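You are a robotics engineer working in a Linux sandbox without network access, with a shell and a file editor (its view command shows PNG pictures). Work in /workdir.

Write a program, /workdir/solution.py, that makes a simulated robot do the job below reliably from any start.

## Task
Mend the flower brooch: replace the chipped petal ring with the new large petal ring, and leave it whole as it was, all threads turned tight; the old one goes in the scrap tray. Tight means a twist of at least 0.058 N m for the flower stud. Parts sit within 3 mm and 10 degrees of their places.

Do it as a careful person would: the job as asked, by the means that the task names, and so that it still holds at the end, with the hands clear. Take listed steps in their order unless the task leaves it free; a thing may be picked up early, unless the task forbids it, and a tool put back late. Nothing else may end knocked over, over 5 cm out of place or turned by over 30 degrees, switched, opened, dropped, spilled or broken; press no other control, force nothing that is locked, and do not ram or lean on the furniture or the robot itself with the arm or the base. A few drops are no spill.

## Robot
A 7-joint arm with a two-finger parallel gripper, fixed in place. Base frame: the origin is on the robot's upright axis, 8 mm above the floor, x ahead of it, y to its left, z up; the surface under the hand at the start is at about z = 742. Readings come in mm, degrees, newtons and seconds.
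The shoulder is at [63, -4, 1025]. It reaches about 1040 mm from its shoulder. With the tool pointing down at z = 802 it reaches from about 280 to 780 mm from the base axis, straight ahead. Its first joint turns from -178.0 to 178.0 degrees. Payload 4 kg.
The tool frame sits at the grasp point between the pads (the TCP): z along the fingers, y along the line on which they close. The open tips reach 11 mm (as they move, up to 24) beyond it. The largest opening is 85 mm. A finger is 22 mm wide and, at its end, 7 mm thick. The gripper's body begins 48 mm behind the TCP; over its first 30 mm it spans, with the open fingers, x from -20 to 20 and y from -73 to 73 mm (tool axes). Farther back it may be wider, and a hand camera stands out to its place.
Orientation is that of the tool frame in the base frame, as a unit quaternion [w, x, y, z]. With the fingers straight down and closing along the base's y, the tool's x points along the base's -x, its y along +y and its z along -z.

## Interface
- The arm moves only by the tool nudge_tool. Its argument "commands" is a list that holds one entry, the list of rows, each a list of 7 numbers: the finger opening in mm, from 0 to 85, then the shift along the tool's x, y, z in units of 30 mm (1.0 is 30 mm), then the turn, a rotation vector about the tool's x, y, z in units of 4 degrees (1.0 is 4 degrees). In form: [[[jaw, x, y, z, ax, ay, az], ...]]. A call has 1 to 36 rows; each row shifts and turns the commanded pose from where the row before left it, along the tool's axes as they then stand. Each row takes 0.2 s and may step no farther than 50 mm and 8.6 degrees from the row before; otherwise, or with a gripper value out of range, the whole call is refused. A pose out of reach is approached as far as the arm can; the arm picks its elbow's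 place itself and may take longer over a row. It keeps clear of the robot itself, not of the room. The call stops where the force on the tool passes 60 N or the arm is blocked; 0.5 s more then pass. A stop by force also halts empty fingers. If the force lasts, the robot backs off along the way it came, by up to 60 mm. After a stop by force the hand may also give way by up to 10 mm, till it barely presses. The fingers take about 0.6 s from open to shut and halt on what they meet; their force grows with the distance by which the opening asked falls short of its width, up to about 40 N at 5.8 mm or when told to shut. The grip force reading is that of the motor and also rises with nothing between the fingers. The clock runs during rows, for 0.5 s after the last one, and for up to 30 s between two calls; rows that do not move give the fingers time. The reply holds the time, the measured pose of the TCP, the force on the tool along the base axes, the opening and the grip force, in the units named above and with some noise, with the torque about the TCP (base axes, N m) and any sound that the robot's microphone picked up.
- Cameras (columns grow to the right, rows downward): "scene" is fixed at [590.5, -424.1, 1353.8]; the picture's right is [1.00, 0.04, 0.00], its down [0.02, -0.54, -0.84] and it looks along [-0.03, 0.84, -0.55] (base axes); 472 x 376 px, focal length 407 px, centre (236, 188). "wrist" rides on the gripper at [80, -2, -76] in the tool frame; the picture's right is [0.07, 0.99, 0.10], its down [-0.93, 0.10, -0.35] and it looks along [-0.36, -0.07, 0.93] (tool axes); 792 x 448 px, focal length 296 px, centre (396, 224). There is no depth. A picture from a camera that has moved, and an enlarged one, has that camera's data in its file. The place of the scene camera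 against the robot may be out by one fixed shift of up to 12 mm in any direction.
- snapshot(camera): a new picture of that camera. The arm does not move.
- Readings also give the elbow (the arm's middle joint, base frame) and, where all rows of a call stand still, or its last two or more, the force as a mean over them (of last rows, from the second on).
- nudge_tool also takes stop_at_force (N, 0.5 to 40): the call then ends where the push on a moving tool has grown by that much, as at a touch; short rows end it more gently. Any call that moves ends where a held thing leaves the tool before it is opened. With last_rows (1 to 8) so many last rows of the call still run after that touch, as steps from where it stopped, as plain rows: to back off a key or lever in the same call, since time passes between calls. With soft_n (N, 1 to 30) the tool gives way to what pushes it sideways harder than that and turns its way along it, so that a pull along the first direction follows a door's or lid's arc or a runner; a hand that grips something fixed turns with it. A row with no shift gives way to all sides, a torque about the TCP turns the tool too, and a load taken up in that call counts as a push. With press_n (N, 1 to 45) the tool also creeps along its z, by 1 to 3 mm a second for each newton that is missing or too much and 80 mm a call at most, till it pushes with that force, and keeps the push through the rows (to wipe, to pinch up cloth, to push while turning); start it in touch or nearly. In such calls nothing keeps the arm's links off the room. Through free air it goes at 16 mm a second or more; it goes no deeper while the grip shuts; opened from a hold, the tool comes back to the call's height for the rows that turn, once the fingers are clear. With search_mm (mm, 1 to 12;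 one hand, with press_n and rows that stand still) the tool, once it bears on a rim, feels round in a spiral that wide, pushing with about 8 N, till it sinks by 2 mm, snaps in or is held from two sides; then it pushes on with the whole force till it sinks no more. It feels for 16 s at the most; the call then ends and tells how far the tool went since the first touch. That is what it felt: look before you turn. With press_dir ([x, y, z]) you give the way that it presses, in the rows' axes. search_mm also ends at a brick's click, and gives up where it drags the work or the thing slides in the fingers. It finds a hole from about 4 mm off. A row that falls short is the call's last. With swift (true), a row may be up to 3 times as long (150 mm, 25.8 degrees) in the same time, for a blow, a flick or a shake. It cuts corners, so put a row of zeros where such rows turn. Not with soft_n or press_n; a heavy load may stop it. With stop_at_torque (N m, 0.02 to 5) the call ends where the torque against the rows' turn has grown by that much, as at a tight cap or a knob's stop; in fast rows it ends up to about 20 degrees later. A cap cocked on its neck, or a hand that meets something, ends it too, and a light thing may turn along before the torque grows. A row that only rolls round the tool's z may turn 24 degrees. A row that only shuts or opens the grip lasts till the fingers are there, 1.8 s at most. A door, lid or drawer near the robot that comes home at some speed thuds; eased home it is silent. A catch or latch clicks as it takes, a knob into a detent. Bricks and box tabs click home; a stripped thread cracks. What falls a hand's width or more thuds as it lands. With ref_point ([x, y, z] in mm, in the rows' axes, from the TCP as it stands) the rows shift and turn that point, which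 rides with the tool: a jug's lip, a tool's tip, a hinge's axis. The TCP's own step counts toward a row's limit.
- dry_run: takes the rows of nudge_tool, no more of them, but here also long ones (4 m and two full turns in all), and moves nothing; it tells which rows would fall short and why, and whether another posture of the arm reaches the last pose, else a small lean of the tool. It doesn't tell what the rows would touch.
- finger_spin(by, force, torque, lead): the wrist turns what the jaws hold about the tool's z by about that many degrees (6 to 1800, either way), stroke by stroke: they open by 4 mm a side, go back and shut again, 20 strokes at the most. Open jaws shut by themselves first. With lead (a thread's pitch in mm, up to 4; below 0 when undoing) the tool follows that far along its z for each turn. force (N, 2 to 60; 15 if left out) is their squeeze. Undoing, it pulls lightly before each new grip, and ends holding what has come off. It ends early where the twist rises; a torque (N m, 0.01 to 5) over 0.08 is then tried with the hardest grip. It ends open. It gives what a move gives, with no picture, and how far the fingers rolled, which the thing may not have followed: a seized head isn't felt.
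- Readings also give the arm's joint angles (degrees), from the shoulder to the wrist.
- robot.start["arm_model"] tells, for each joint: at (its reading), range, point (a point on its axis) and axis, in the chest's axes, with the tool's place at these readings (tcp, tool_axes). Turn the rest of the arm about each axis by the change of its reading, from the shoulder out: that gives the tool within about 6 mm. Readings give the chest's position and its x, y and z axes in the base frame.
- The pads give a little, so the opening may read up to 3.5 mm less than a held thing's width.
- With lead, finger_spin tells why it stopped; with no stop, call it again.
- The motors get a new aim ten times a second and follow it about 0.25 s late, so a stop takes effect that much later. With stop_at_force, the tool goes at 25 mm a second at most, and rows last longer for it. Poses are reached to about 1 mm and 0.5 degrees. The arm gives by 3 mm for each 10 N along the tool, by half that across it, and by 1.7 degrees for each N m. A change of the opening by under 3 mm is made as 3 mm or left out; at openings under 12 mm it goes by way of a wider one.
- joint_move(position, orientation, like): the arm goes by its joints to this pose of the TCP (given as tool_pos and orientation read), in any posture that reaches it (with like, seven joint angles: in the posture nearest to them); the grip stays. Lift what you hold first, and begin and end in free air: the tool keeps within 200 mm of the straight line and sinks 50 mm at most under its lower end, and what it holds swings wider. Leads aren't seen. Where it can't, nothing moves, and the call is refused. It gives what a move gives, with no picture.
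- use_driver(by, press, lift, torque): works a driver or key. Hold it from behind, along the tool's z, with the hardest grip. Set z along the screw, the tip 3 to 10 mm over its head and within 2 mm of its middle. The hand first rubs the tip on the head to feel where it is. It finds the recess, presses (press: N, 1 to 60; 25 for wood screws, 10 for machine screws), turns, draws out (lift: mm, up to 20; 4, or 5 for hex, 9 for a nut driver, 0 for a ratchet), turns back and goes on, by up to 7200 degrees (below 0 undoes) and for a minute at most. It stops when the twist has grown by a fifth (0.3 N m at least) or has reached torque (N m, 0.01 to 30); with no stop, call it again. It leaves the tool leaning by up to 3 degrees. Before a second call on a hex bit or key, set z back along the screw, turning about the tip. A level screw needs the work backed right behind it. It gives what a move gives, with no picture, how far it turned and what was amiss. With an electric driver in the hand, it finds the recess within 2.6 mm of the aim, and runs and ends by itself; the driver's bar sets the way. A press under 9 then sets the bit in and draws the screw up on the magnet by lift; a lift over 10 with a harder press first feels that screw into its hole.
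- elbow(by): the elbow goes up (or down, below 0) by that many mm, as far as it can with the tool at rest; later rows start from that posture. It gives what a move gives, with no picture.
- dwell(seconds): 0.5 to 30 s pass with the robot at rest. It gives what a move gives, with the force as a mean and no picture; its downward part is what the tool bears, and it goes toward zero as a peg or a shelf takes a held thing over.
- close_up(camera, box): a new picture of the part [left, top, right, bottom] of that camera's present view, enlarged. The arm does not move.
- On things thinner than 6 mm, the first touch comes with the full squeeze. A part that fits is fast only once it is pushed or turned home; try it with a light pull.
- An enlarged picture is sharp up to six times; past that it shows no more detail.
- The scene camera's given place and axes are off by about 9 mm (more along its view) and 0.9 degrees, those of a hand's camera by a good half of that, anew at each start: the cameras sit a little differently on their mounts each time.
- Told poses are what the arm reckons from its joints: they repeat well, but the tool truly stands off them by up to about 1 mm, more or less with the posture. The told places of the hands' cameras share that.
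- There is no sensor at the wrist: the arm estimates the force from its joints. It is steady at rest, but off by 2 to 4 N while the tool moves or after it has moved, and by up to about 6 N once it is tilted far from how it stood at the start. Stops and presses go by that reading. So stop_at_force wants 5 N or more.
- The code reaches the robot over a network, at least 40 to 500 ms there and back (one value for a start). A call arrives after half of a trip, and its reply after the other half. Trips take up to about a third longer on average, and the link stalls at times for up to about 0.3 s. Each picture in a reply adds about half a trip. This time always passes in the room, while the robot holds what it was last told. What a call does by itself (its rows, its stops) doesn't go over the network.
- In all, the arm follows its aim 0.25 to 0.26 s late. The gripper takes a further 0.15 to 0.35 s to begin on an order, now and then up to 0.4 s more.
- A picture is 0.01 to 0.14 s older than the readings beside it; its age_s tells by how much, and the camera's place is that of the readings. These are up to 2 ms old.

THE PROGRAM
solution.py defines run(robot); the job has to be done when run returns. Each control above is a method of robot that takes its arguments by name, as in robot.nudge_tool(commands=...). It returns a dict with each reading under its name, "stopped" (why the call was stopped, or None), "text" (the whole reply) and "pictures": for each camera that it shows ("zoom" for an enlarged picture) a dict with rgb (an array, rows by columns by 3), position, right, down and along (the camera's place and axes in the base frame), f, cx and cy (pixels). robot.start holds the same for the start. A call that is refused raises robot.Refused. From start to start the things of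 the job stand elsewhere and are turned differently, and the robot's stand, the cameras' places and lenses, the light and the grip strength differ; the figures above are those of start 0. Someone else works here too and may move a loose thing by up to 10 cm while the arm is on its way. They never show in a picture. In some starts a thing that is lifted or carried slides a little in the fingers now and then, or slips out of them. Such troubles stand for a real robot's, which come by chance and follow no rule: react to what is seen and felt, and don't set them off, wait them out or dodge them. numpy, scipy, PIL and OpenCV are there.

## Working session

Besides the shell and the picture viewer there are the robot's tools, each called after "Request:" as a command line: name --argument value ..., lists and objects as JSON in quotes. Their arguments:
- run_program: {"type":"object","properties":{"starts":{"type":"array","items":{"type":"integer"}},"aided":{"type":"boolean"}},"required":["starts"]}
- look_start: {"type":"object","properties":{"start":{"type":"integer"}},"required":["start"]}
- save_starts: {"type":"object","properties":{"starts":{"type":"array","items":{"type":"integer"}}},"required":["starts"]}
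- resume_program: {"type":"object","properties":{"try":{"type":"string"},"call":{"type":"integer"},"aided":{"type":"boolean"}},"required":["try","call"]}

Start 0 reads:
time: 0.0
tool_pos: [380.6, 318.7, 1001.8]
orientation: [0.0, 0.0, 1.0, 0.0]
ft_force: [0.0, -0.1, 0.1]
torque: [0.0, -0.02, 0.0]
grip_width: 85.2
gripper_force: 0.0
joint angles: [39.2, 22.1, -7.9, 87.5, 3.2, 70.7, 132.4]
elbow: [184.9, 94.9, 1415.2]
chest position: [0.1, 0.0, 1024.7]
chest axes: [[1.0, 0.0, 0.0], [0.0, 1.0, 0.0], [0.0, 0.0, 1.0]]
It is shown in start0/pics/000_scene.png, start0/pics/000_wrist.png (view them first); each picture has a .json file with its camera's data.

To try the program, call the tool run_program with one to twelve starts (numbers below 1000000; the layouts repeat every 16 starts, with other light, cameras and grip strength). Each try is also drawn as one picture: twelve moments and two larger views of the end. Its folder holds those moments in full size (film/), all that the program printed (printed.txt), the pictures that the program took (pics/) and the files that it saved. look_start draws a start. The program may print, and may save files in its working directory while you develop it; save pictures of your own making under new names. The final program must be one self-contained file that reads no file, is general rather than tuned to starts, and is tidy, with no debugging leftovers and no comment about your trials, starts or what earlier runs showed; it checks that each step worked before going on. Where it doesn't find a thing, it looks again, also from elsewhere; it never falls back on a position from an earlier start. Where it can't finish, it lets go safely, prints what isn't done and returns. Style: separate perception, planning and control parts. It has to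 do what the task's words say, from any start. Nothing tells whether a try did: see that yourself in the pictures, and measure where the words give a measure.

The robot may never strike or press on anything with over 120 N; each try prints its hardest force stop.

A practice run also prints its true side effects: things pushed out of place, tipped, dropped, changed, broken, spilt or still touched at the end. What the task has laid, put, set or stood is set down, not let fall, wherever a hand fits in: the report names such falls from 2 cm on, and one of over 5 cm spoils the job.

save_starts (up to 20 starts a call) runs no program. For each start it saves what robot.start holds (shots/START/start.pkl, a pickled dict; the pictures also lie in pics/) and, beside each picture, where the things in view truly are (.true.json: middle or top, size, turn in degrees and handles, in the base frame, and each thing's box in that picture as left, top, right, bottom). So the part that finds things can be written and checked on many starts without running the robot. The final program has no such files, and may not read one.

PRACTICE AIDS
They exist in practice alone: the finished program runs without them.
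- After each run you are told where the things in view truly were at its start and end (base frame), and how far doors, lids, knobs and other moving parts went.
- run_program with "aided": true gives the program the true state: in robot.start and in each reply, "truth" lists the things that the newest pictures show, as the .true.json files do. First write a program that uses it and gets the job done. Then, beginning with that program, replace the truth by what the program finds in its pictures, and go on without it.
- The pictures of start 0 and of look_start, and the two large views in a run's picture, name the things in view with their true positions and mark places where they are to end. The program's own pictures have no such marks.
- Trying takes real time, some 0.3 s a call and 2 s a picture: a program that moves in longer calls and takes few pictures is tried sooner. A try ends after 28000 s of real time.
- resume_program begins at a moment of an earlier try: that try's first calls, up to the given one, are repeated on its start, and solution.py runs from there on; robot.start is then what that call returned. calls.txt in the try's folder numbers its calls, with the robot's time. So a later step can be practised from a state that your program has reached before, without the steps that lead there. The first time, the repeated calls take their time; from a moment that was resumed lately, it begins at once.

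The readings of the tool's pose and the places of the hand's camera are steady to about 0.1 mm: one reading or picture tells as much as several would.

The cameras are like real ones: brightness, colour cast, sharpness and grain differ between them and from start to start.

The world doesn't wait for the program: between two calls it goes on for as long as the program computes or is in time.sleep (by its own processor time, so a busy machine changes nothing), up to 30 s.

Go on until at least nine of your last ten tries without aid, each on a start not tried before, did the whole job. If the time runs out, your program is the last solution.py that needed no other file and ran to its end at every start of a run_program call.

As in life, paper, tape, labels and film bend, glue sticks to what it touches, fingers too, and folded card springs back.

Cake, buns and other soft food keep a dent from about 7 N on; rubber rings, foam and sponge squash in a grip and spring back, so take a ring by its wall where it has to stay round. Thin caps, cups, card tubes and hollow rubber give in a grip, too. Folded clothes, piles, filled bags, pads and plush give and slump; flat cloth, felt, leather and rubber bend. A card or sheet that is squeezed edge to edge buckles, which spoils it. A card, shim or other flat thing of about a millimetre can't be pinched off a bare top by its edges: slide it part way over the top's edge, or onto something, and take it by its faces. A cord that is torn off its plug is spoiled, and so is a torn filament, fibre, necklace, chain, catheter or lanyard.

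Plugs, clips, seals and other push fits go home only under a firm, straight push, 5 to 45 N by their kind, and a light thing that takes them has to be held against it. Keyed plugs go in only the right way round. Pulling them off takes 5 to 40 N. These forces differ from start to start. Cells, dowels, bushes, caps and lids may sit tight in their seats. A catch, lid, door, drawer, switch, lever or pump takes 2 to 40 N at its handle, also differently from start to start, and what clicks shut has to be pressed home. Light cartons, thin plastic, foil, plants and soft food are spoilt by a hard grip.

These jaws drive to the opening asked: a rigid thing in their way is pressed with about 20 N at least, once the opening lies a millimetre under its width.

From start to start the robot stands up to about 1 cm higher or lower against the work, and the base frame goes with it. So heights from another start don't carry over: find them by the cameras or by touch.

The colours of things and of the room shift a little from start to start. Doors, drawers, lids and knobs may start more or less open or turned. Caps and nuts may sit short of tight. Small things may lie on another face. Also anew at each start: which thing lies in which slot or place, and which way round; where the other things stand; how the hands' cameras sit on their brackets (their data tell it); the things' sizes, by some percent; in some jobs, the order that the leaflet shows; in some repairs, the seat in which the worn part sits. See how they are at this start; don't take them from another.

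View /workdir/start0/pics/000_scene.png

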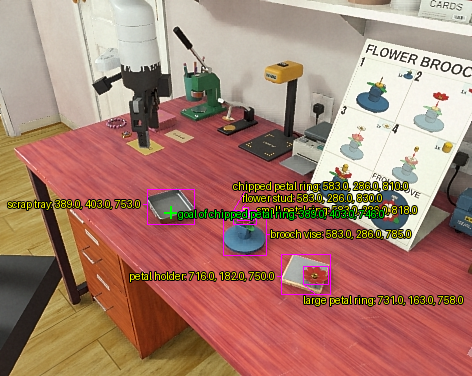

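View /workdir/start0/pics/000_wrist.png

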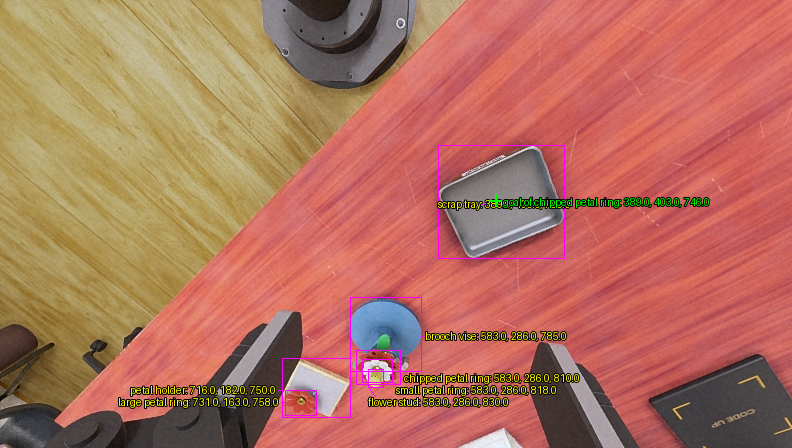

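```bash
cd /workdir; ls -laR . | head -50; cat start0/pics/*.json; nproc; python3 -V
```

```text
.:
total 16
drwxr-xr-x  4 agent agent 4096 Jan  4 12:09 .
drwxr-xr-x 22 root  root  4096 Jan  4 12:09 ..
drwxr-xr-x  2 agent agent 4096 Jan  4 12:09 pics
drwxr-xr-x  3 agent agent 4096 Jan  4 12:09 start0

./pics:
total 8
drwxr-xr-x 2 agent agent 4096 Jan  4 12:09 .
drwxr-xr-x 4 agent agent 4096 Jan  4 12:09 ..

./start0:
total 12
drwxr-xr-x 3 agent agent 4096 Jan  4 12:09 .
drwxr-xr-x 4 agent agent 4096 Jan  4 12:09 ..
drwxr-xr-x 2 agent agent 4096 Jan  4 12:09 pics

./start0/pics:
total 912
drwxr-xr-x 2 agent agent   4096 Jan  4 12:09 .
drwxr-xr-x 3 agent agent   4096 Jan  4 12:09 ..
-rw-r--r-- 1 agent agent    195 Jan  1  1970 000_scene.json
-rw-r--r-- 1 agent agent 324989 Jan  1  1970 000_scene.png
-rw-r--r-- 1 agent agent    198 Jan  1  1970 000_wrist.json
-rw-r--r-- 1 agent agent 588353 Jan  1  1970 000_wrist.png
{"position": [590.5, -424.1, 1353.8], "right": [0.9994, 0.0357, 0.0], "down": [0.0194, -0.5446, -0.8385], "along": [-0.0299, 0.8379, -0.545], "f": 407.0, "cx": 236.0, "cy": 188.0, "age_s": 0.045}{"position": [301.9, 316.7, 1077.5], "right": [-0.0645, 0.9933, -0.0958], "down": [0.9311, 0.0944, 0.3525], "along": [0.3592, -0.0665, -0.9309], "f": 296.2, "cx": 396.0, "cy": 224.0, "age_s": 0.025}2
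Python 3.13.15
```

Request:
save_starts --starts '[0,1,2,3,4,5,6,7,8,9,10,11,12,13,14,15]'

```text
shots/0: start.pkl, pics/000_scene.true.json, pics/000_wrist.true.json
shots/1: start.pkl, pics/000_scene.true.json, pics/000_wrist.true.json
shots/2: start.pkl, pics/000_scene.true.json, pics/000_wrist.true.json
shots/3: start.pkl, pics/000_scene.true.json, pics/000_wrist.true.json
shots/4: start.pkl, pics/000_scene.true.json, pics/000_wrist.true.json
shots/5: start.pkl, pics/000_scene.true.json, pics/000_wrist.true.json
shots/6: start.pkl, pics/000_scene.true.json, pics/000_wrist.true.json
shots/7: start.pkl, pics/000_scene.true.json, pics/000_wrist.true.json
shots/8: start.pkl, pics/000_scene.true.json, pics/000_wrist.true.json
shots/9: start.pkl, pics/000_scene.true.json, pics/000_wrist.true.json
shots/10: start.pkl, pics/000_scene.true.json, pics/000_wrist.true.json
shots/11: start.pkl, pics/000_scene.true.json, pics/000_wrist.true.json
shots/12: start.pkl, pics/000_scene.true.json, pics/000_wrist.true.json
shots/13: start.pkl, pics/000_scene.true.json, pics/000_wrist.true.json
shots/14: start.pkl, pics/000_scene.true.json, pics/000_wrist.true.json
shots/15: start.pkl, pics/000_scene.true.json, pics/000_wrist.true.json
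```

```bash
cd /workdir; ls -R shots/0; cat shots/0/pics/*.true.json; python3 -c "
import pickle
d=pickle.load(open('shots/0/start.pkl','rb'))
for k,v in d.items():
    if k!='pictures': print(k,v)
for k,v in d['pictures'].items():
    print(k,{a:(b if a!='rgb' else b.shape) for a,b in v.items()})
"
```

```text
shots/0:
pics
start.pkl

shots/0/pics:
000_scene.json
000_scene.png
000_scene.true.json
000_wrist.json
000_wrist.png
000_wrist.true.json
{"time_s": 0.0, "things": [{"name": "brooch vise", "centre": [583.0, 286.0, 785.0], "size": [98.0, 98.0, 86.0], "yaw": -34.0, "tilt": 0, "foot_top_z": [742.0, 828.0], "box": [223, 217, 266, 255]}, {"name": "large petal ring", "centre": [731.0, 163.0, 758.0], "size": [53.0, 53.0, 10.0], "yaw": -21.0, "tilt": 0, "foot_top_z": [753.0, 763.0], "box": [303, 266, 328, 284]}, {"name": "small petal ring", "centre": [583.0, 286.0, 818.0], "size": [36.0, 36.0, 8.0], "yaw": -34.0, "tilt": 0, "foot_top_z": [814.0, 821.0], "box": [237, 210, 253, 220]}, {"name": "flower stud", "centre": [583.0, 286.0, 830.0], "size": [14.0, 14.0, 16.0], "yaw": -179.0, "tilt": 0, "foot_top_z": [822.0, 838.0], "box": [242, 207, 248, 215]}, {"name": "chipped petal ring", "centre": [583.0, 286.0, 810.0], "size": [53.0, 53.0, 10.0], "yaw": -34.0, "tilt": 0, "foot_top_z": [805.0, 815.0], "box": [233, 210, 256, 224]}, {"name": "brooch scrap", "top": [389.0, 403.0, 746.0], "size": [102.0, 84.0], "yaw": -59.0}, {"name": "scrap tray", "centre": [389.0, 403.0, 753.0], "size": [112.0, 93.0, 20.0], "yaw": -59.0, "tilt": 0, "foot_top_z": [742.0, 763.0], "box": [147, 189, 194, 224]}, {"name": "petal holder", "centre": [716.0, 182.0, 750.0], "size": [85.0, 85.0, 16.0], "yaw": -21.0, "tilt": 0, "foot_top_z": [742.0, 758.0], "box": [281, 254, 330, 294]}]}{"time_s": 0.0, "things":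 [{"name": "brooch vise", "centre": [583.0, 286.0, 785.0], "size": [98.0, 98.0, 86.0], "yaw": -34.0, "tilt": 0, "foot_top_z": [742.0, 828.0], "box": [350, 297, 421, 371]}, {"name": "large petal ring", "centre": [731.0, 163.0, 758.0], "size": [53.0, 53.0, 10.0], "yaw": -21.0, "tilt": 0, "foot_top_z": [753.0, 763.0], "box": [285, 390, 316, 415]}, {"name": "small petal ring", "centre": [583.0, 286.0, 818.0], "size": [36.0, 36.0, 8.0], "yaw": -34.0, "tilt": 0, "foot_top_z": [814.0, 821.0], "box": [362, 359, 392, 382]}, {"name": "flower stud", "centre": [583.0, 286.0, 830.0], "size": [14.0, 14.0, 16.0], "yaw": -179.0, "tilt": 0, "foot_top_z": [822.0, 838.0], "box": [368, 369, 383, 387]}, {"name": "chipped petal ring", "centre": [583.0, 286.0, 810.0], "size": [53.0, 53.0, 10.0], "yaw": -34.0, "tilt": 0, "foot_top_z": [805.0, 815.0], "box": [356, 350, 400, 384]}, {"name": "brooch scrap", "top": [389.0, 403.0, 746.0], "size": [102.0, 84.0], "yaw": -59.0}, {"name": "scrap tray", "centre": [389.0, 403.0, 753.0], "size": [112.0, 93.0, 20.0], "yaw": -59.0, "tilt": 0, "foot_top_z": [742.0, 763.0], "box": [438, 145, 564, 258]}, {"name": "petal holder", "centre": [716.0, 182.0, 750.0], "size": [85.0, 85.0, 16.0], "yaw": -21.0, "tilt": 0, "foot_top_z": [742.0, 758.0], "box": [282, 358, 350, 417]}]}stopped None
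text time: 0.0
tool_pos: [380.6, 318.7, 1001.8]
orientation: [0.0, 0.0, 1.0, 0.0]
ft_force: [0.0, -0.1, 0.1]
torque: [0.0, -0.02, 0.0]
grip_width: 85.2
gripper_force: 0.0
joint angles: [39.2, 22.1, -7.9, 87.5, 3.2, 70.7, 132.4]
elbow: [184.9, 94.9, 1415.2]
chest position: [0.1, 0.0, 1024.7]
chest axes: [[1.0, 0.0, 0.0], [0.0, 1.0, 0.0], [0.0, 0.0, 1.0]]
time 0.0
tool_pos [380.6, 318.7, 1001.8]
orientation [0.0, 0.0, 1.0, 0.0]
ft_force [0.0, -0.1, 0.1]
torque [0.0, -0.02, 0.0]
grip_width 85.2
gripper_force 0.0
joint angles [39.2, 22.1, -7.9, 87.5, 3.2, 70.7, 132.4]
elbow [184.9, 94.9, 1415.2]
chest position [0.1, 0.0, 1024.7]
chest axes [[1.0, 0.0, 0.0], [0.0, 1.0, 0.0], [0.0, 0.0, 1.0]]
arm_model {'at': [39.21, 22.07, -7.88, 87.48, 3.16, 70.68, 132.39], 'range': [[-175.0, 175.0], [-126.0, 126.0], [-175.0, 175.0], [2.0, 145.0], [-175.0, 175.0], [-117.0, 117.0], [-175.0, 175.0]], 'point': [[60.0, 0.0, -128.4], [63.4, -4.2, 0.0], [128.7, 40.9, 195.0], [185.3, 95.2, 390.2], [313.4, 244.7, 321.6], [380.8, 318.6, 286.5], [380.7, 318.6, 119.0]], 'axis': [[0.0, 0.0, 1.0], [-0.6321, 0.7749, 0.0], [-0.2912, -0.2375, -0.9267], [-0.7246, 0.6872, 0.0515], [-0.6368, -0.6963, 0.3311], [-0.738, 0.6748, -0.0005], [-0.0002, 0.0005, 1.0]], 'slides': [False, False, False, False, False, False, False], 'tcp': [380.7, 318.6, -23.0], 'tool_axes': [[-1.0, 0.0008, -0.0002], [0.0008, 1.0, -0.0005], [0.0002, -0.0005, -1.0]]}
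scene {'position': array([ 590.5, -424.1, 1353.8]), 'right': array([0.9994, 0.0357, 0.    ]), 'down': array([ 0.0194, -0.5446, -0.8385]), 'along': array([-0.0299,  0.8379, -0.545 ]), 'f': 407.0, 'cx': 236.0, 'cy': 188.0, 'age_s': 0.045, 'rgb': (376, 472, 3)}
wrist {'position': array([ 301.9,  316.7, 1077.5]), 'right': array([-0.0645,  0.9933, -0.0958]), 'down': array([0.9311, 0.0944, 0.3525]), 'along': array([ 0.3592, -0.0665, -0.9309]), 'f': 296.2, 'cx': 396.0, 'cy': 224.0, 'age_s': 0.025, 'rgb': (448, 792, 3)}
```

```bash
cd /workdir; cat > tab.py <<'E'
import json,pickle,sys
import numpy as np
from PIL import Image
ims=[];ims2=[]
for s in range(16):
    d=pickle.load(open(f'shots/{s}/start.pkl','rb'))
    print('==',s,d['tool_pos'],d['orientation'],d['joint angles'],d['pictures']['wrist']['f'],d['pictures']['wrist']['position']-np.array(d['tool_pos']),d['pictures']['wrist']['along'],d['pictures']['scene']['position'])
    th={}
    for c in ['scene','wrist']:
        for t in json.load(open(f'shots/{s}/pics/000_{c}.true.json'))['things']:
            th.setdefault(t['name'],t).setdefault('seen',[]).append(c[0])
    for n,t in th.items():
        print('  ',n,t.get('centre',t.get('top')),t['size'],t['yaw'],t.get('tilt'),t.get('foot_top_z'),t['seen'])
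    ims.append(d['pictures']['scene']['rgb']);ims2.append(d['pictures']['wrist']['rgb'])
Image.fromarray(np.vstack([np.hstack(ims[i*4:i*4+4]) for i in range(4)])).save('pics/scenes.png')
Image.fromarray(np.vstack([np.hstack(ims2[i*2:i*2+2]) for i in range(4)])).save('pics/wrists0.png')
Image.fromarray(np.vstack([np.hstack(ims2[i*2:i*2+2]) for i in range(4,8)])).save('pics/wrists1.png')
E
python3 tab.py
```

```text
== 0 [380.6, 318.7, 1001.8] [0.0, 0.0, 1.0, 0.0] [39.2, 22.1, -7.9, 87.5, 3.2, 70.7, 132.4] 296.2 [-78.7  -2.   75.7] [ 0.3592 -0.0665 -0.9309] [ 590.5 -424.1 1353.8]
   brooch vise [583.0, 286.0, 785.0] [98.0, 98.0, 86.0] -34.0 0 [742.0, 828.0] ['s', 'w']
   large petal ring [731.0, 163.0, 758.0] [53.0, 53.0, 10.0] -21.0 0 [753.0, 763.0] ['s', 'w']
   small petal ring [583.0, 286.0, 818.0] [36.0, 36.0, 8.0] -34.0 0 [814.0, 821.0] ['s', 'w']
   flower stud [583.0, 286.0, 830.0] [14.0, 14.0, 16.0] -179.0 0 [822.0, 838.0] ['s', 'w']
   chipped petal ring [583.0, 286.0, 810.0] [53.0, 53.0, 10.0] -34.0 0 [805.0, 815.0] ['s', 'w']
   brooch scrap [389.0, 403.0, 746.0] [102.0, 84.0] -59.0 None None ['s', 'w']
   scrap tray [389.0, 403.0, 753.0] [112.0, 93.0, 20.0] -59.0 0 [742.0, 763.0] ['s', 'w']
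   petal holder [716.0, 182.0, 750.0] [85.0, 85.0, 16.0] -21.0 0 [742.0, 758.0] ['s', 'w']
== 1 [337.5, 312.3, 1015.0] [0.0, 0.0, 1.0, 0.0] [48.1, 16.7, 0.0, 92.5, 0.0, 70.8, 131.8] 323.8 [-81.1   1.9  78.9] [ 0.3559  0.0144 -0.9344] [ 790.5 -132.4 1624.4]
   brooch vise [501.0, 263.0, 802.0] [102.0, 102.0, 88.0] -77.0 0 [758.0, 847.0] ['s', 'w']
   large petal ring [698.0, 138.0, 775.0] [55.0, 55.0, 11.0] 53.0 3 [768.0, 782.0] ['s', 'w']
   small petal ring [501.0, 263.0, 836.0] [37.0, 37.0, 8.0] -77.0 0 [832.0, 840.0] ['s', 'w']
   flower stud [501.0, 263.0, 848.0] [15.0, 15.0, 17.0] -77.0 0 [840.0, 856.0] ['s', 'w']
   chipped petal ring [501.0, 263.0, 828.0] [55.0, 55.0, 11.0] -77.0 0 [823.0, 833.0] ['s', 'w']
   brooch scrap [383.0, 412.0, 762.0] [104.0, 85.0] -70.0 None None ['s', 'w']
   scrap tray [383.0, 412.0, 769.0] [113.0, 94.0, 21.0] -70.0 0 [758.0, 779.0] ['s', 'w']
== 2 [459.8, 8.9, 1066.7] [0.001, 0.0, 1.0, 0.0] [-47.4, 41.7, -94.4, 86.9, 41.8, 95.2, 136.2] 296.7 [-79.9   4.3  79.8] [ 0.4895 -0.0576 -0.8701] [ 852.7 -141.6 1410.7]
   brooch vise [505.0, 460.0, 797.0] [97.0, 97.0, 85.0] -15.0 0 [754.0, 839.0] ['s', 'w']
   large petal ring [562.0, 294.0, 770.0] [52.0, 52.0, 10.0] -41.0 0 [765.0, 775.0] ['s', 'w']
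   small petal ring [505.0, 460.0, 829.0] [36.0, 36.0, 8.0] -15.0 0 [825.0, 833.0] ['s', 'w']
   flower stud [505.0, 460.0, 841.0] [14.0, 14.0, 16.0] 137.0 0 [833.0, 848.0] ['s', 'w']
   chipped petal ring [505.0, 460.0, 821.0] [52.0, 52.0, 10.0] -15.0 0 [816.0, 826.0] ['s', 'w']
   brooch scrap [235.0, 539.0, 758.0] [103.0, 84.0] -18.0 None None ['s', 'w']
== 3 [541.8, 41.2, 1003.4] [0.0, 0.0, 1.0, 0.0] [-25.5, 35.3, -53.4, 79.8, 28.3, 78.8, 151.8] 310.3 [-82.   -2.6  80. ] [ 0.4775 -0.0019 -0.8786] [  92.   333.6 1588.8]
   brooch vise [551.0, 179.0, 796.0] [98.0, 98.0, 85.0] -81.0 0 [753.0, 838.0] ['s', 'w']
   large petal ring [659.0, 94.0, 758.0] [53.0, 53.0, 10.0] -36.0 0 [753.0, 764.0] ['s', 'w']
   small petal ring [551.0, 179.0, 828.0] [36.0, 36.0, 8.0] -81.0 0 [824.0, 832.0] ['s', 'w']
   flower stud [551.0, 179.0, 840.0] [14.0, 14.0, 16.0] -81.0 0 [832.0, 848.0] ['s', 'w']
   chipped petal ring [551.0, 179.0, 821.0] [53.0, 53.0, 10.0] -81.0 0 [815.0, 826.0] ['s', 'w']
   brooch scrap [487.0, 373.0, 757.0] [108.0, 88.0] -31.0 None None ['s', 'w']
   petal holder [760.0, 62.0, 761.0] [85.0, 85.0, 16.0] -40.0 0 [753.0, 769.0] ['s', 'w']
   scrap tray [487.0, 373.0, 764.0] [117.0, 98.0, 22.0] -31.0 0 [753.0, 775.0] ['s', 'w']
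== 4 [415.9, 280.9, 1075.5] [0.0, 0.0, 1.0, 0.0] [35.3, 19.8, -4.2, 76.9, 1.4, 83.4, 140.6] 310.5 [-76.   -5.7  74.6] [ 0.3646  0.0338 -0.9306] [ 905.4 -166.3 1383.6]
   brooch vise [511.0, 437.0, 795.0] [100.0, 100.0, 87.0] -91.0 0 [752.0, 839.0] ['s', 'w']
   large petal ring [647.0, 244.0, 768.0] [54.0, 54.0, 11.0] -29.0 6 [759.0, 777.0] ['s', 'w']
   small petal ring [511.0, 437.0, 828.0] [37.0, 37.0, 8.0] -91.0 0 [824.0, 832.0] ['s', 'w']
   flower stud [511.0, 437.0, 840.0] [14.0, 14.0, 16.0] -91.0 0 [832.0, 848.0] ['s', 'w']
   chipped petal ring [511.0, 437.0, 820.0] [54.0, 54.0, 11.0] -91.0 0 [815.0, 826.0] ['s', 'w']
   brooch scrap [331.0, 502.0, 755.0] [105.0, 86.0] -55.0 None None ['s', 'w']
   petal holder [646.0, 258.0, 760.0] [86.0, 86.0, 16.0] -35.0 0 [752.0, 768.0] ['s', 'w']
   scrap tray [331.0, 502.0, 762.0] [115.0, 96.0, 21.0] -55.0 0 [752.0, 773.0] ['s', 'w']
== 5 [444.4, 51.2, 1052.0] [0.0, 0.0, 1.0, 0.0] [-38.7, 22.8, -65.9, 91.2, 21.1, 79.8, 150.7] 273.5 [-82.4   4.2  79.6] [ 0.5014  0.0368 -0.8644] [ 910.  -343.4 1349.1]
   brooch vise [536.0, 334.0, 797.0] [99.0, 99.0, 86.0] -7.0 0 [754.0, 840.0] ['s', 'w']
   large petal ring [721.0, 127.0, 769.0] [53.0, 53.0, 11.0] -86.0 0 [764.0, 775.0] ['s', 'w']
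   small petal ring [536.0, 334.0, 830.0] [36.0, 36.0, 8.0] -7.0 0 [826.0, 833.0] ['s', 'w']
   flower stud [536.0, 334.0, 841.0] [14.0, 14.0, 16.0] -7.0 0 [833.0, 850.0] ['s', 'w']
   chipped petal ring [536.0, 334.0, 822.0] [53.0, 53.0, 11.0] -7.0 0 [817.0, 827.0] ['s', 'w']
   brooch scrap [497.0, 531.0, 757.0] [107.0, 88.0] -55.0 None None ['s', 'w']
   petal holder [733.0, 157.0, 762.0] [86.0, 86.0, 16.0] -53.0 0 [754.0, 770.0] ['s', 'w']
== 6 [462.7, -63.0, 1104.3] [0.0, 0.0, 1.0, 0.0] [19.0, 14.1, 37.5, 81.9, -8.5, 86.9, -161.9] 279.3 [-76.8   2.2  79. ] [ 0.4403 -0.0556 -0.8961] [ 681.  -260.5 1559.6]
   brooch vise [574.0, 362.0, 797.0] [97.0, 97.0, 84.0] -95.0 0 [755.0, 839.0] ['s', 'w']
   large petal ring [689.0, 327.0, 761.0] [52.0, 52.0, 10.0] 143.0 0 [755.0, 766.0] ['s', 'w']
   small petal ring [574.0, 362.0, 829.0] [35.0, 35.0, 8.0] -95.0 0 [825.0, 833.0] ['s', 'w']
   flower stud [574.0, 362.0, 841.0] [14.0, 14.0, 16.0] -95.0 0 [833.0, 849.0] ['s', 'w']
   chipped petal ring [574.0, 362.0, 822.0] [52.0, 52.0, 10.0] -95.0 0 [817.0, 827.0] ['s', 'w']
   brooch scrap [497.0, 586.0, 759.0] [110.0, 90.0] -54.0 None None ['s', 'w']
== 7 [335.0, 314.3, 1083.9] [-0.001, 0.0, 1.0, -0.001] [46.6, 14.7, -2.7, 82.4, 0.7, 83.0, 130.7] 278.4 [-78.8   4.5  80.8] [ 0.3977  0.0271 -0.9171] [-200.   564.9 1439.5]
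   brooch vise [456.0, 444.0, 792.0] [103.0, 103.0, 90.0] -78.0 0 [747.0, 837.0] ['s', 'w']
   large petal ring [544.0, 281.0, 764.0] [56.0, 56.0, 11.0] -5.0 0 [758.0, 769.0] ['s', 'w']
   small petal ring [456.0, 444.0, 826.0] [38.0, 38.0, 8.0] -78.0 0 [822.0, 830.0] ['s', 'w']
   flower stud [456.0, 444.0, 839.0] [15.0, 15.0, 17.0] -78.0 0 [830.0, 847.0] ['s', 'w']
   chipped petal ring [456.0, 444.0, 818.0] [56.0, 56.0, 11.0] -78.0 0 [813.0, 824.0] ['s', 'w']
   brooch scrap [265.0, 520.0, 751.0] [103.0, 84.0] -48.0 None None ['s', 'w']
   scrap tray [265.0, 520.0, 758.0] [112.0, 94.0, 21.0] -48.0 0 [747.0, 768.0] ['s', 'w']
   petal holder [563.0, 306.0, 756.0] [90.0, 90.0, 17.0] -46.0 0 [747.0, 764.0] ['s', 'w']
== 8 [281.7, 323.8, 1096.0] [0.0, 0.0, 1.0, 0.0] [55.0, 10.9, -0.4, 85.0, 0.1, 84.0, 124.5] 316.8 [-80.7   0.5  75.7] [ 0.4352 -0.0355 -0.8996] [ 806.3 -342.7 1329.8]
   brooch vise [445.0, 297.0, 787.0] [101.0, 101.0, 88.0] -12.0 0 [743.0, 831.0] ['s', 'w']
   large petal ring [648.0, 165.0, 748.0] [54.0, 54.0, 11.0] -80.0 0 [743.0, 754.0] ['s', 'w']
   small petal ring [445.0, 297.0, 820.0] [37.0, 37.0, 8.0] -12.0 0 [816.0, 824.0] ['s', 'w']
   flower stud [445.0, 297.0, 832.0] [15.0, 15.0, 16.0] -12.0 0 [824.0, 840.0] ['s', 'w']
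   chipped petal ring [445.0, 297.0, 812.0] [54.0, 54.0, 11.0] -12.0 0 [807.0, 818.0] ['s', 'w']
   brooch scrap [349.0, 428.0, 747.0] [105.0, 86.0] -17.0 None None ['s', 'w']
   scrap tray [349.0, 428.0, 753.0] [115.0, 95.0, 21.0] -17.0 0 [743.0, 764.0] ['s', 'w']
== 9 [252.4, 383.8, 1055.5] [0.0, 0.0, 1.0, 0.0] [62.8, 16.8, -0.5, 84.7, 0.1, 78.5, 116.7] 292.5 [-76.7   6.4  79.4] [ 0.3886 -0.051  -0.9201] [ 630.1 -131.6 1541.3]
   brooch vise [488.0, 478.0, 787.0] [97.0, 97.0, 85.0] -31.0 0 [744.0, 829.0] ['s', 'w']
   large petal ring [594.0, 212.0, 750.0] [52.0, 52.0, 10.0] 142.0 0 [744.0, 755.0] ['s', 'w']
   small petal ring [488.0, 478.0, 819.0] [36.0, 36.0, 8.0] -31.0 0 [815.0, 823.0] ['s', 'w']
   flower stud [488.0, 478.0, 830.0] [14.0, 14.0, 16.0] -31.0 0 [822.0, 838.0] ['s', 'w']
   chipped petal ring [488.0, 478.0, 811.0] [52.0, 52.0, 10.0] -31.0 0 [806.0, 816.0] ['s', 'w']
   brooch scrap [343.0, 570.0, 748.0] [109.0, 90.0] -33.0 None None ['s', 'w']
   scrap tray [343.0, 570.0, 755.0] [119.0, 99.0, 22.0] -33.0 0 [744.0, 766.0] ['s', 'w']
== 10 [532.7, -108.6, 1006.2] [0.0, 0.0, 1.0, 0.0] [12.9, 29.2, 42.4, 81.6, -19.8, 76.7, -149.7] 295.0 [-77.4   4.4  75.4] [ 0.4019 -0.0649 -0.9134] [ 790.  -376.8 1357.7]
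   brooch vise [557.0, 324.0, 797.0] [100.0, 100.0, 87.0] -4.0 0 [754.0, 840.0] ['s', 'w']
   large petal ring [649.0, 152.0, 769.0] [54.0, 54.0, 11.0] -137.0 0 [764.0, 775.0] ['s', 'w']
   small petal ring [557.0, 324.0, 830.0] [36.0, 36.0, 8.0] -4.0 0 [826.0, 834.0] ['s', 'w']
   flower stud [557.0, 324.0, 842.0] [14.0, 14.0, 16.0] -164.0 0 [834.0, 850.0] ['s', 'w']
   chipped petal ring [557.0, 324.0, 822.0] [54.0, 54.0, 11.0] -4.0 0 [817.0, 827.0] ['s', 'w']
   brooch scrap [387.0, 395.0, 757.0] [103.0, 85.0] -82.0 None None ['s', 'w']
   petal holder [624.0, 167.0, 762.0] [86.0, 86.0, 16.0] -61.0 0 [753.0, 770.0] ['s', 'w']
== 11 [411.8, -100.5, 1086.0] [0.0, 0.001, 1.0, 0.0] [14.3, 7.8, 35.6, 92.0, -4.5, 81.7, -158.4] 289.4 [-82.3  -1.2  80.4] [ 0.3573 -0.0015 -0.934 ] [ 617.2 -366.8 1534. ]
   brooch vise [552.0, 254.0, 793.0] [102.0, 102.0, 88.0] 1.0 0 [749.0, 837.0] ['s', 'w']
   large petal ring [738.0, 128.0, 765.0] [55.0, 55.0, 11.0] 56.0 0 [760.0, 770.0] ['s', 'w']
   small petal ring [552.0, 254.0, 827.0] [37.0, 37.0, 8.0] 1.0 0 [823.0, 831.0] ['s', 'w']
   flower stud [552.0, 254.0, 840.0] [15.0, 15.0, 17.0] 112.0 0 [831.0, 848.0] ['s', 'w']
   chipped petal ring [552.0, 254.0, 819.0] [55.0, 55.0, 11.0] 1.0 0 [813.0, 824.0] ['s', 'w']
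   brooch scrap [419.0, 399.0, 753.0] [105.0, 86.0] -41.0 None None ['s', 'w']
== 12 [343.9, 308.8, 1031.9] [0.0, 0.0, 1.0, 0.0] [41.8, 16.5, -7.3, 89.8, 2.2, 73.9, 130.6] 265.8 [-79.2   0.8  78.8] [ 0.4363  0.0555 -0.898 ] [ 620.5 -314.6 1565.7]
   brooch vise [497.0, 170.0, 794.0] [100.0, 100.0, 87.0] -92.0 0 [751.0, 838.0] ['s', 'w']
   large petal ring [603.0, 77.0, 767.0] [54.0, 54.0, 11.0] 32.0 0 [762.0, 772.0] ['s', 'w']
   small petal ring [497.0, 170.0, 827.0] [36.0, 36.0, 8.0] -92.0 0 [823.0, 831.0] ['s', 'w']
   flower stud [497.0, 170.0, 840.0] [14.0, 14.0, 16.0] 85.0 0 [832.0, 848.0] ['s', 'w']
   chipped petal ring [497.0, 170.0, 820.0] [54.0, 54.0, 11.0] -92.0 0 [814.0, 825.0] ['s', 'w']
   brooch scrap [346.0, 380.0, 755.0] [105.0, 86.0] -29.0 None None ['s', 'w']
   scrap tray [346.0, 380.0, 762.0] [115.0, 96.0, 21.0] -29.0 0 [751.0, 772.0] ['s', 'w']
== 13 [430.6, -63.0, 1109.7] [0.0, -0.001, 1.0, 0.0] [50.1, 29.6, 97.9, 87.2, -29.5, 96.3, -134.6] 313.0 [-77.7  -4.   78.8] [ 0.3814 -0.0396 -0.9235] [ 763.  -367.1 1440.2]
   brooch vise [612.0, 333.0, 798.0] [102.0, 102.0, 89.0] -18.0 0 [753.0, 842.0] ['s', 'w']
   large petal ring [676.0, 132.0, 769.0] [55.0, 55.0, 11.0] -8.0 8 [759.0, 780.0] ['s', 'w']
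   small petal ring [612.0, 333.0, 831.0] [37.0, 37.0, 8.0] -18.0 0 [827.0, 835.0] ['s', 'w']
   flower stud [612.0, 333.0, 844.0] [15.0, 15.0, 17.0] -18.0 0 [835.0, 852.0] ['s', 'w']
   chipped petal ring [612.0, 333.0, 824.0] [55.0, 55.0, 11.0] -18.0 0 [818.0, 829.0] ['s', 'w']
   brooch scrap [437.0, 470.0, 757.0] [109.0, 89.0] -26.0 None None ['s', 'w']
== 14 [474.3, 264.1, 1026.6] [-0.001, 0.001, 1.0, 0.0] [22.5, 27.2, -16.2, 75.8, 7.4, 78.2, 141.4] 307.9 [-82.1  -2.9  80.4] [ 0.4696  0.0171 -0.8827] [ -84.8  621.9 1496.9]
   brooch vise [558.0, 407.0, 791.0] [101.0, 101.0, 88.0] -89.0 0 [747.0, 835.0] ['s', 'w']
   large petal ring [593.0, 219.0, 763.0] [54.0, 54.0, 11.0] -155.0 0 [758.0, 768.0] ['s', 'w']
   small petal ring [558.0, 407.0, 824.0] [37.0, 37.0, 8.0] -89.0 0 [820.0, 828.0] ['s', 'w']
   flower stud [558.0, 407.0, 837.0] [15.0, 15.0, 16.0] 159.0 0 [829.0, 845.0] ['s', 'w']
   chipped petal ring [558.0, 407.0, 817.0] [54.0, 54.0, 11.0] -89.0 0 [811.0, 822.0] ['s', 'w']
   brooch scrap [346.0, 539.0, 751.0] [104.0, 85.0] -24.0 None None ['s', 'w']
   petal holder [593.0, 184.0, 755.0] [87.0, 87.0, 16.0] -12.0 0 [747.0, 764.0] ['s', 'w']
   scrap tray [346.0, 539.0, 758.0] [114.0, 95.0, 21.0] -24.0 0 [747.0, 768.0] ['s', 'w']
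== 15 [406.1, 318.7, 1010.9] [0.0, 0.0, 1.0, 0.001] [36.9, 24.0, -8.4, 82.8, 3.5, 73.3, 134.4] 274.5 [-73.5   2.9  74.3] [ 0.4773 -0.0523 -0.8771] [-161.6  549.1 1450.2]
   brooch vise [492.0, 514.0, 796.0] [103.0, 103.0, 89.0] -35.0 0 [751.0, 840.0] ['s', 'w']
   large petal ring [580.0, 375.0, 767.0] [55.0, 55.0, 11.0] -68.0 0 [762.0, 773.0] ['s', 'w']
   small petal ring [492.0, 514.0, 829.0] [37.0, 37.0, 8.0] -35.0 0 [825.0, 833.0] ['s', 'w']
   flower stud [492.0, 514.0, 842.0] [15.0, 15.0, 17.0] -35.0 0 [833.0, 850.0] ['s', 'w']
   chipped petal ring [492.0, 514.0, 822.0] [55.0, 55.0, 11.0] -35.0 0 [816.0, 827.0] ['s', 'w']
   brooch scrap [334.0, 609.0, 755.0] [108.0, 89.0] -27.0 None None ['s', 'w']
   petal holder [585.0, 355.0, 759.0] [89.0, 89.0, 17.0] -34.0 0 [751.0, 768.0] ['s', 'w']
   scrap tray [334.0, 609.0, 762.0] [118.0, 98.0, 22.0] -27.0 0 [751.0, 773.0] ['s', 'w']
```

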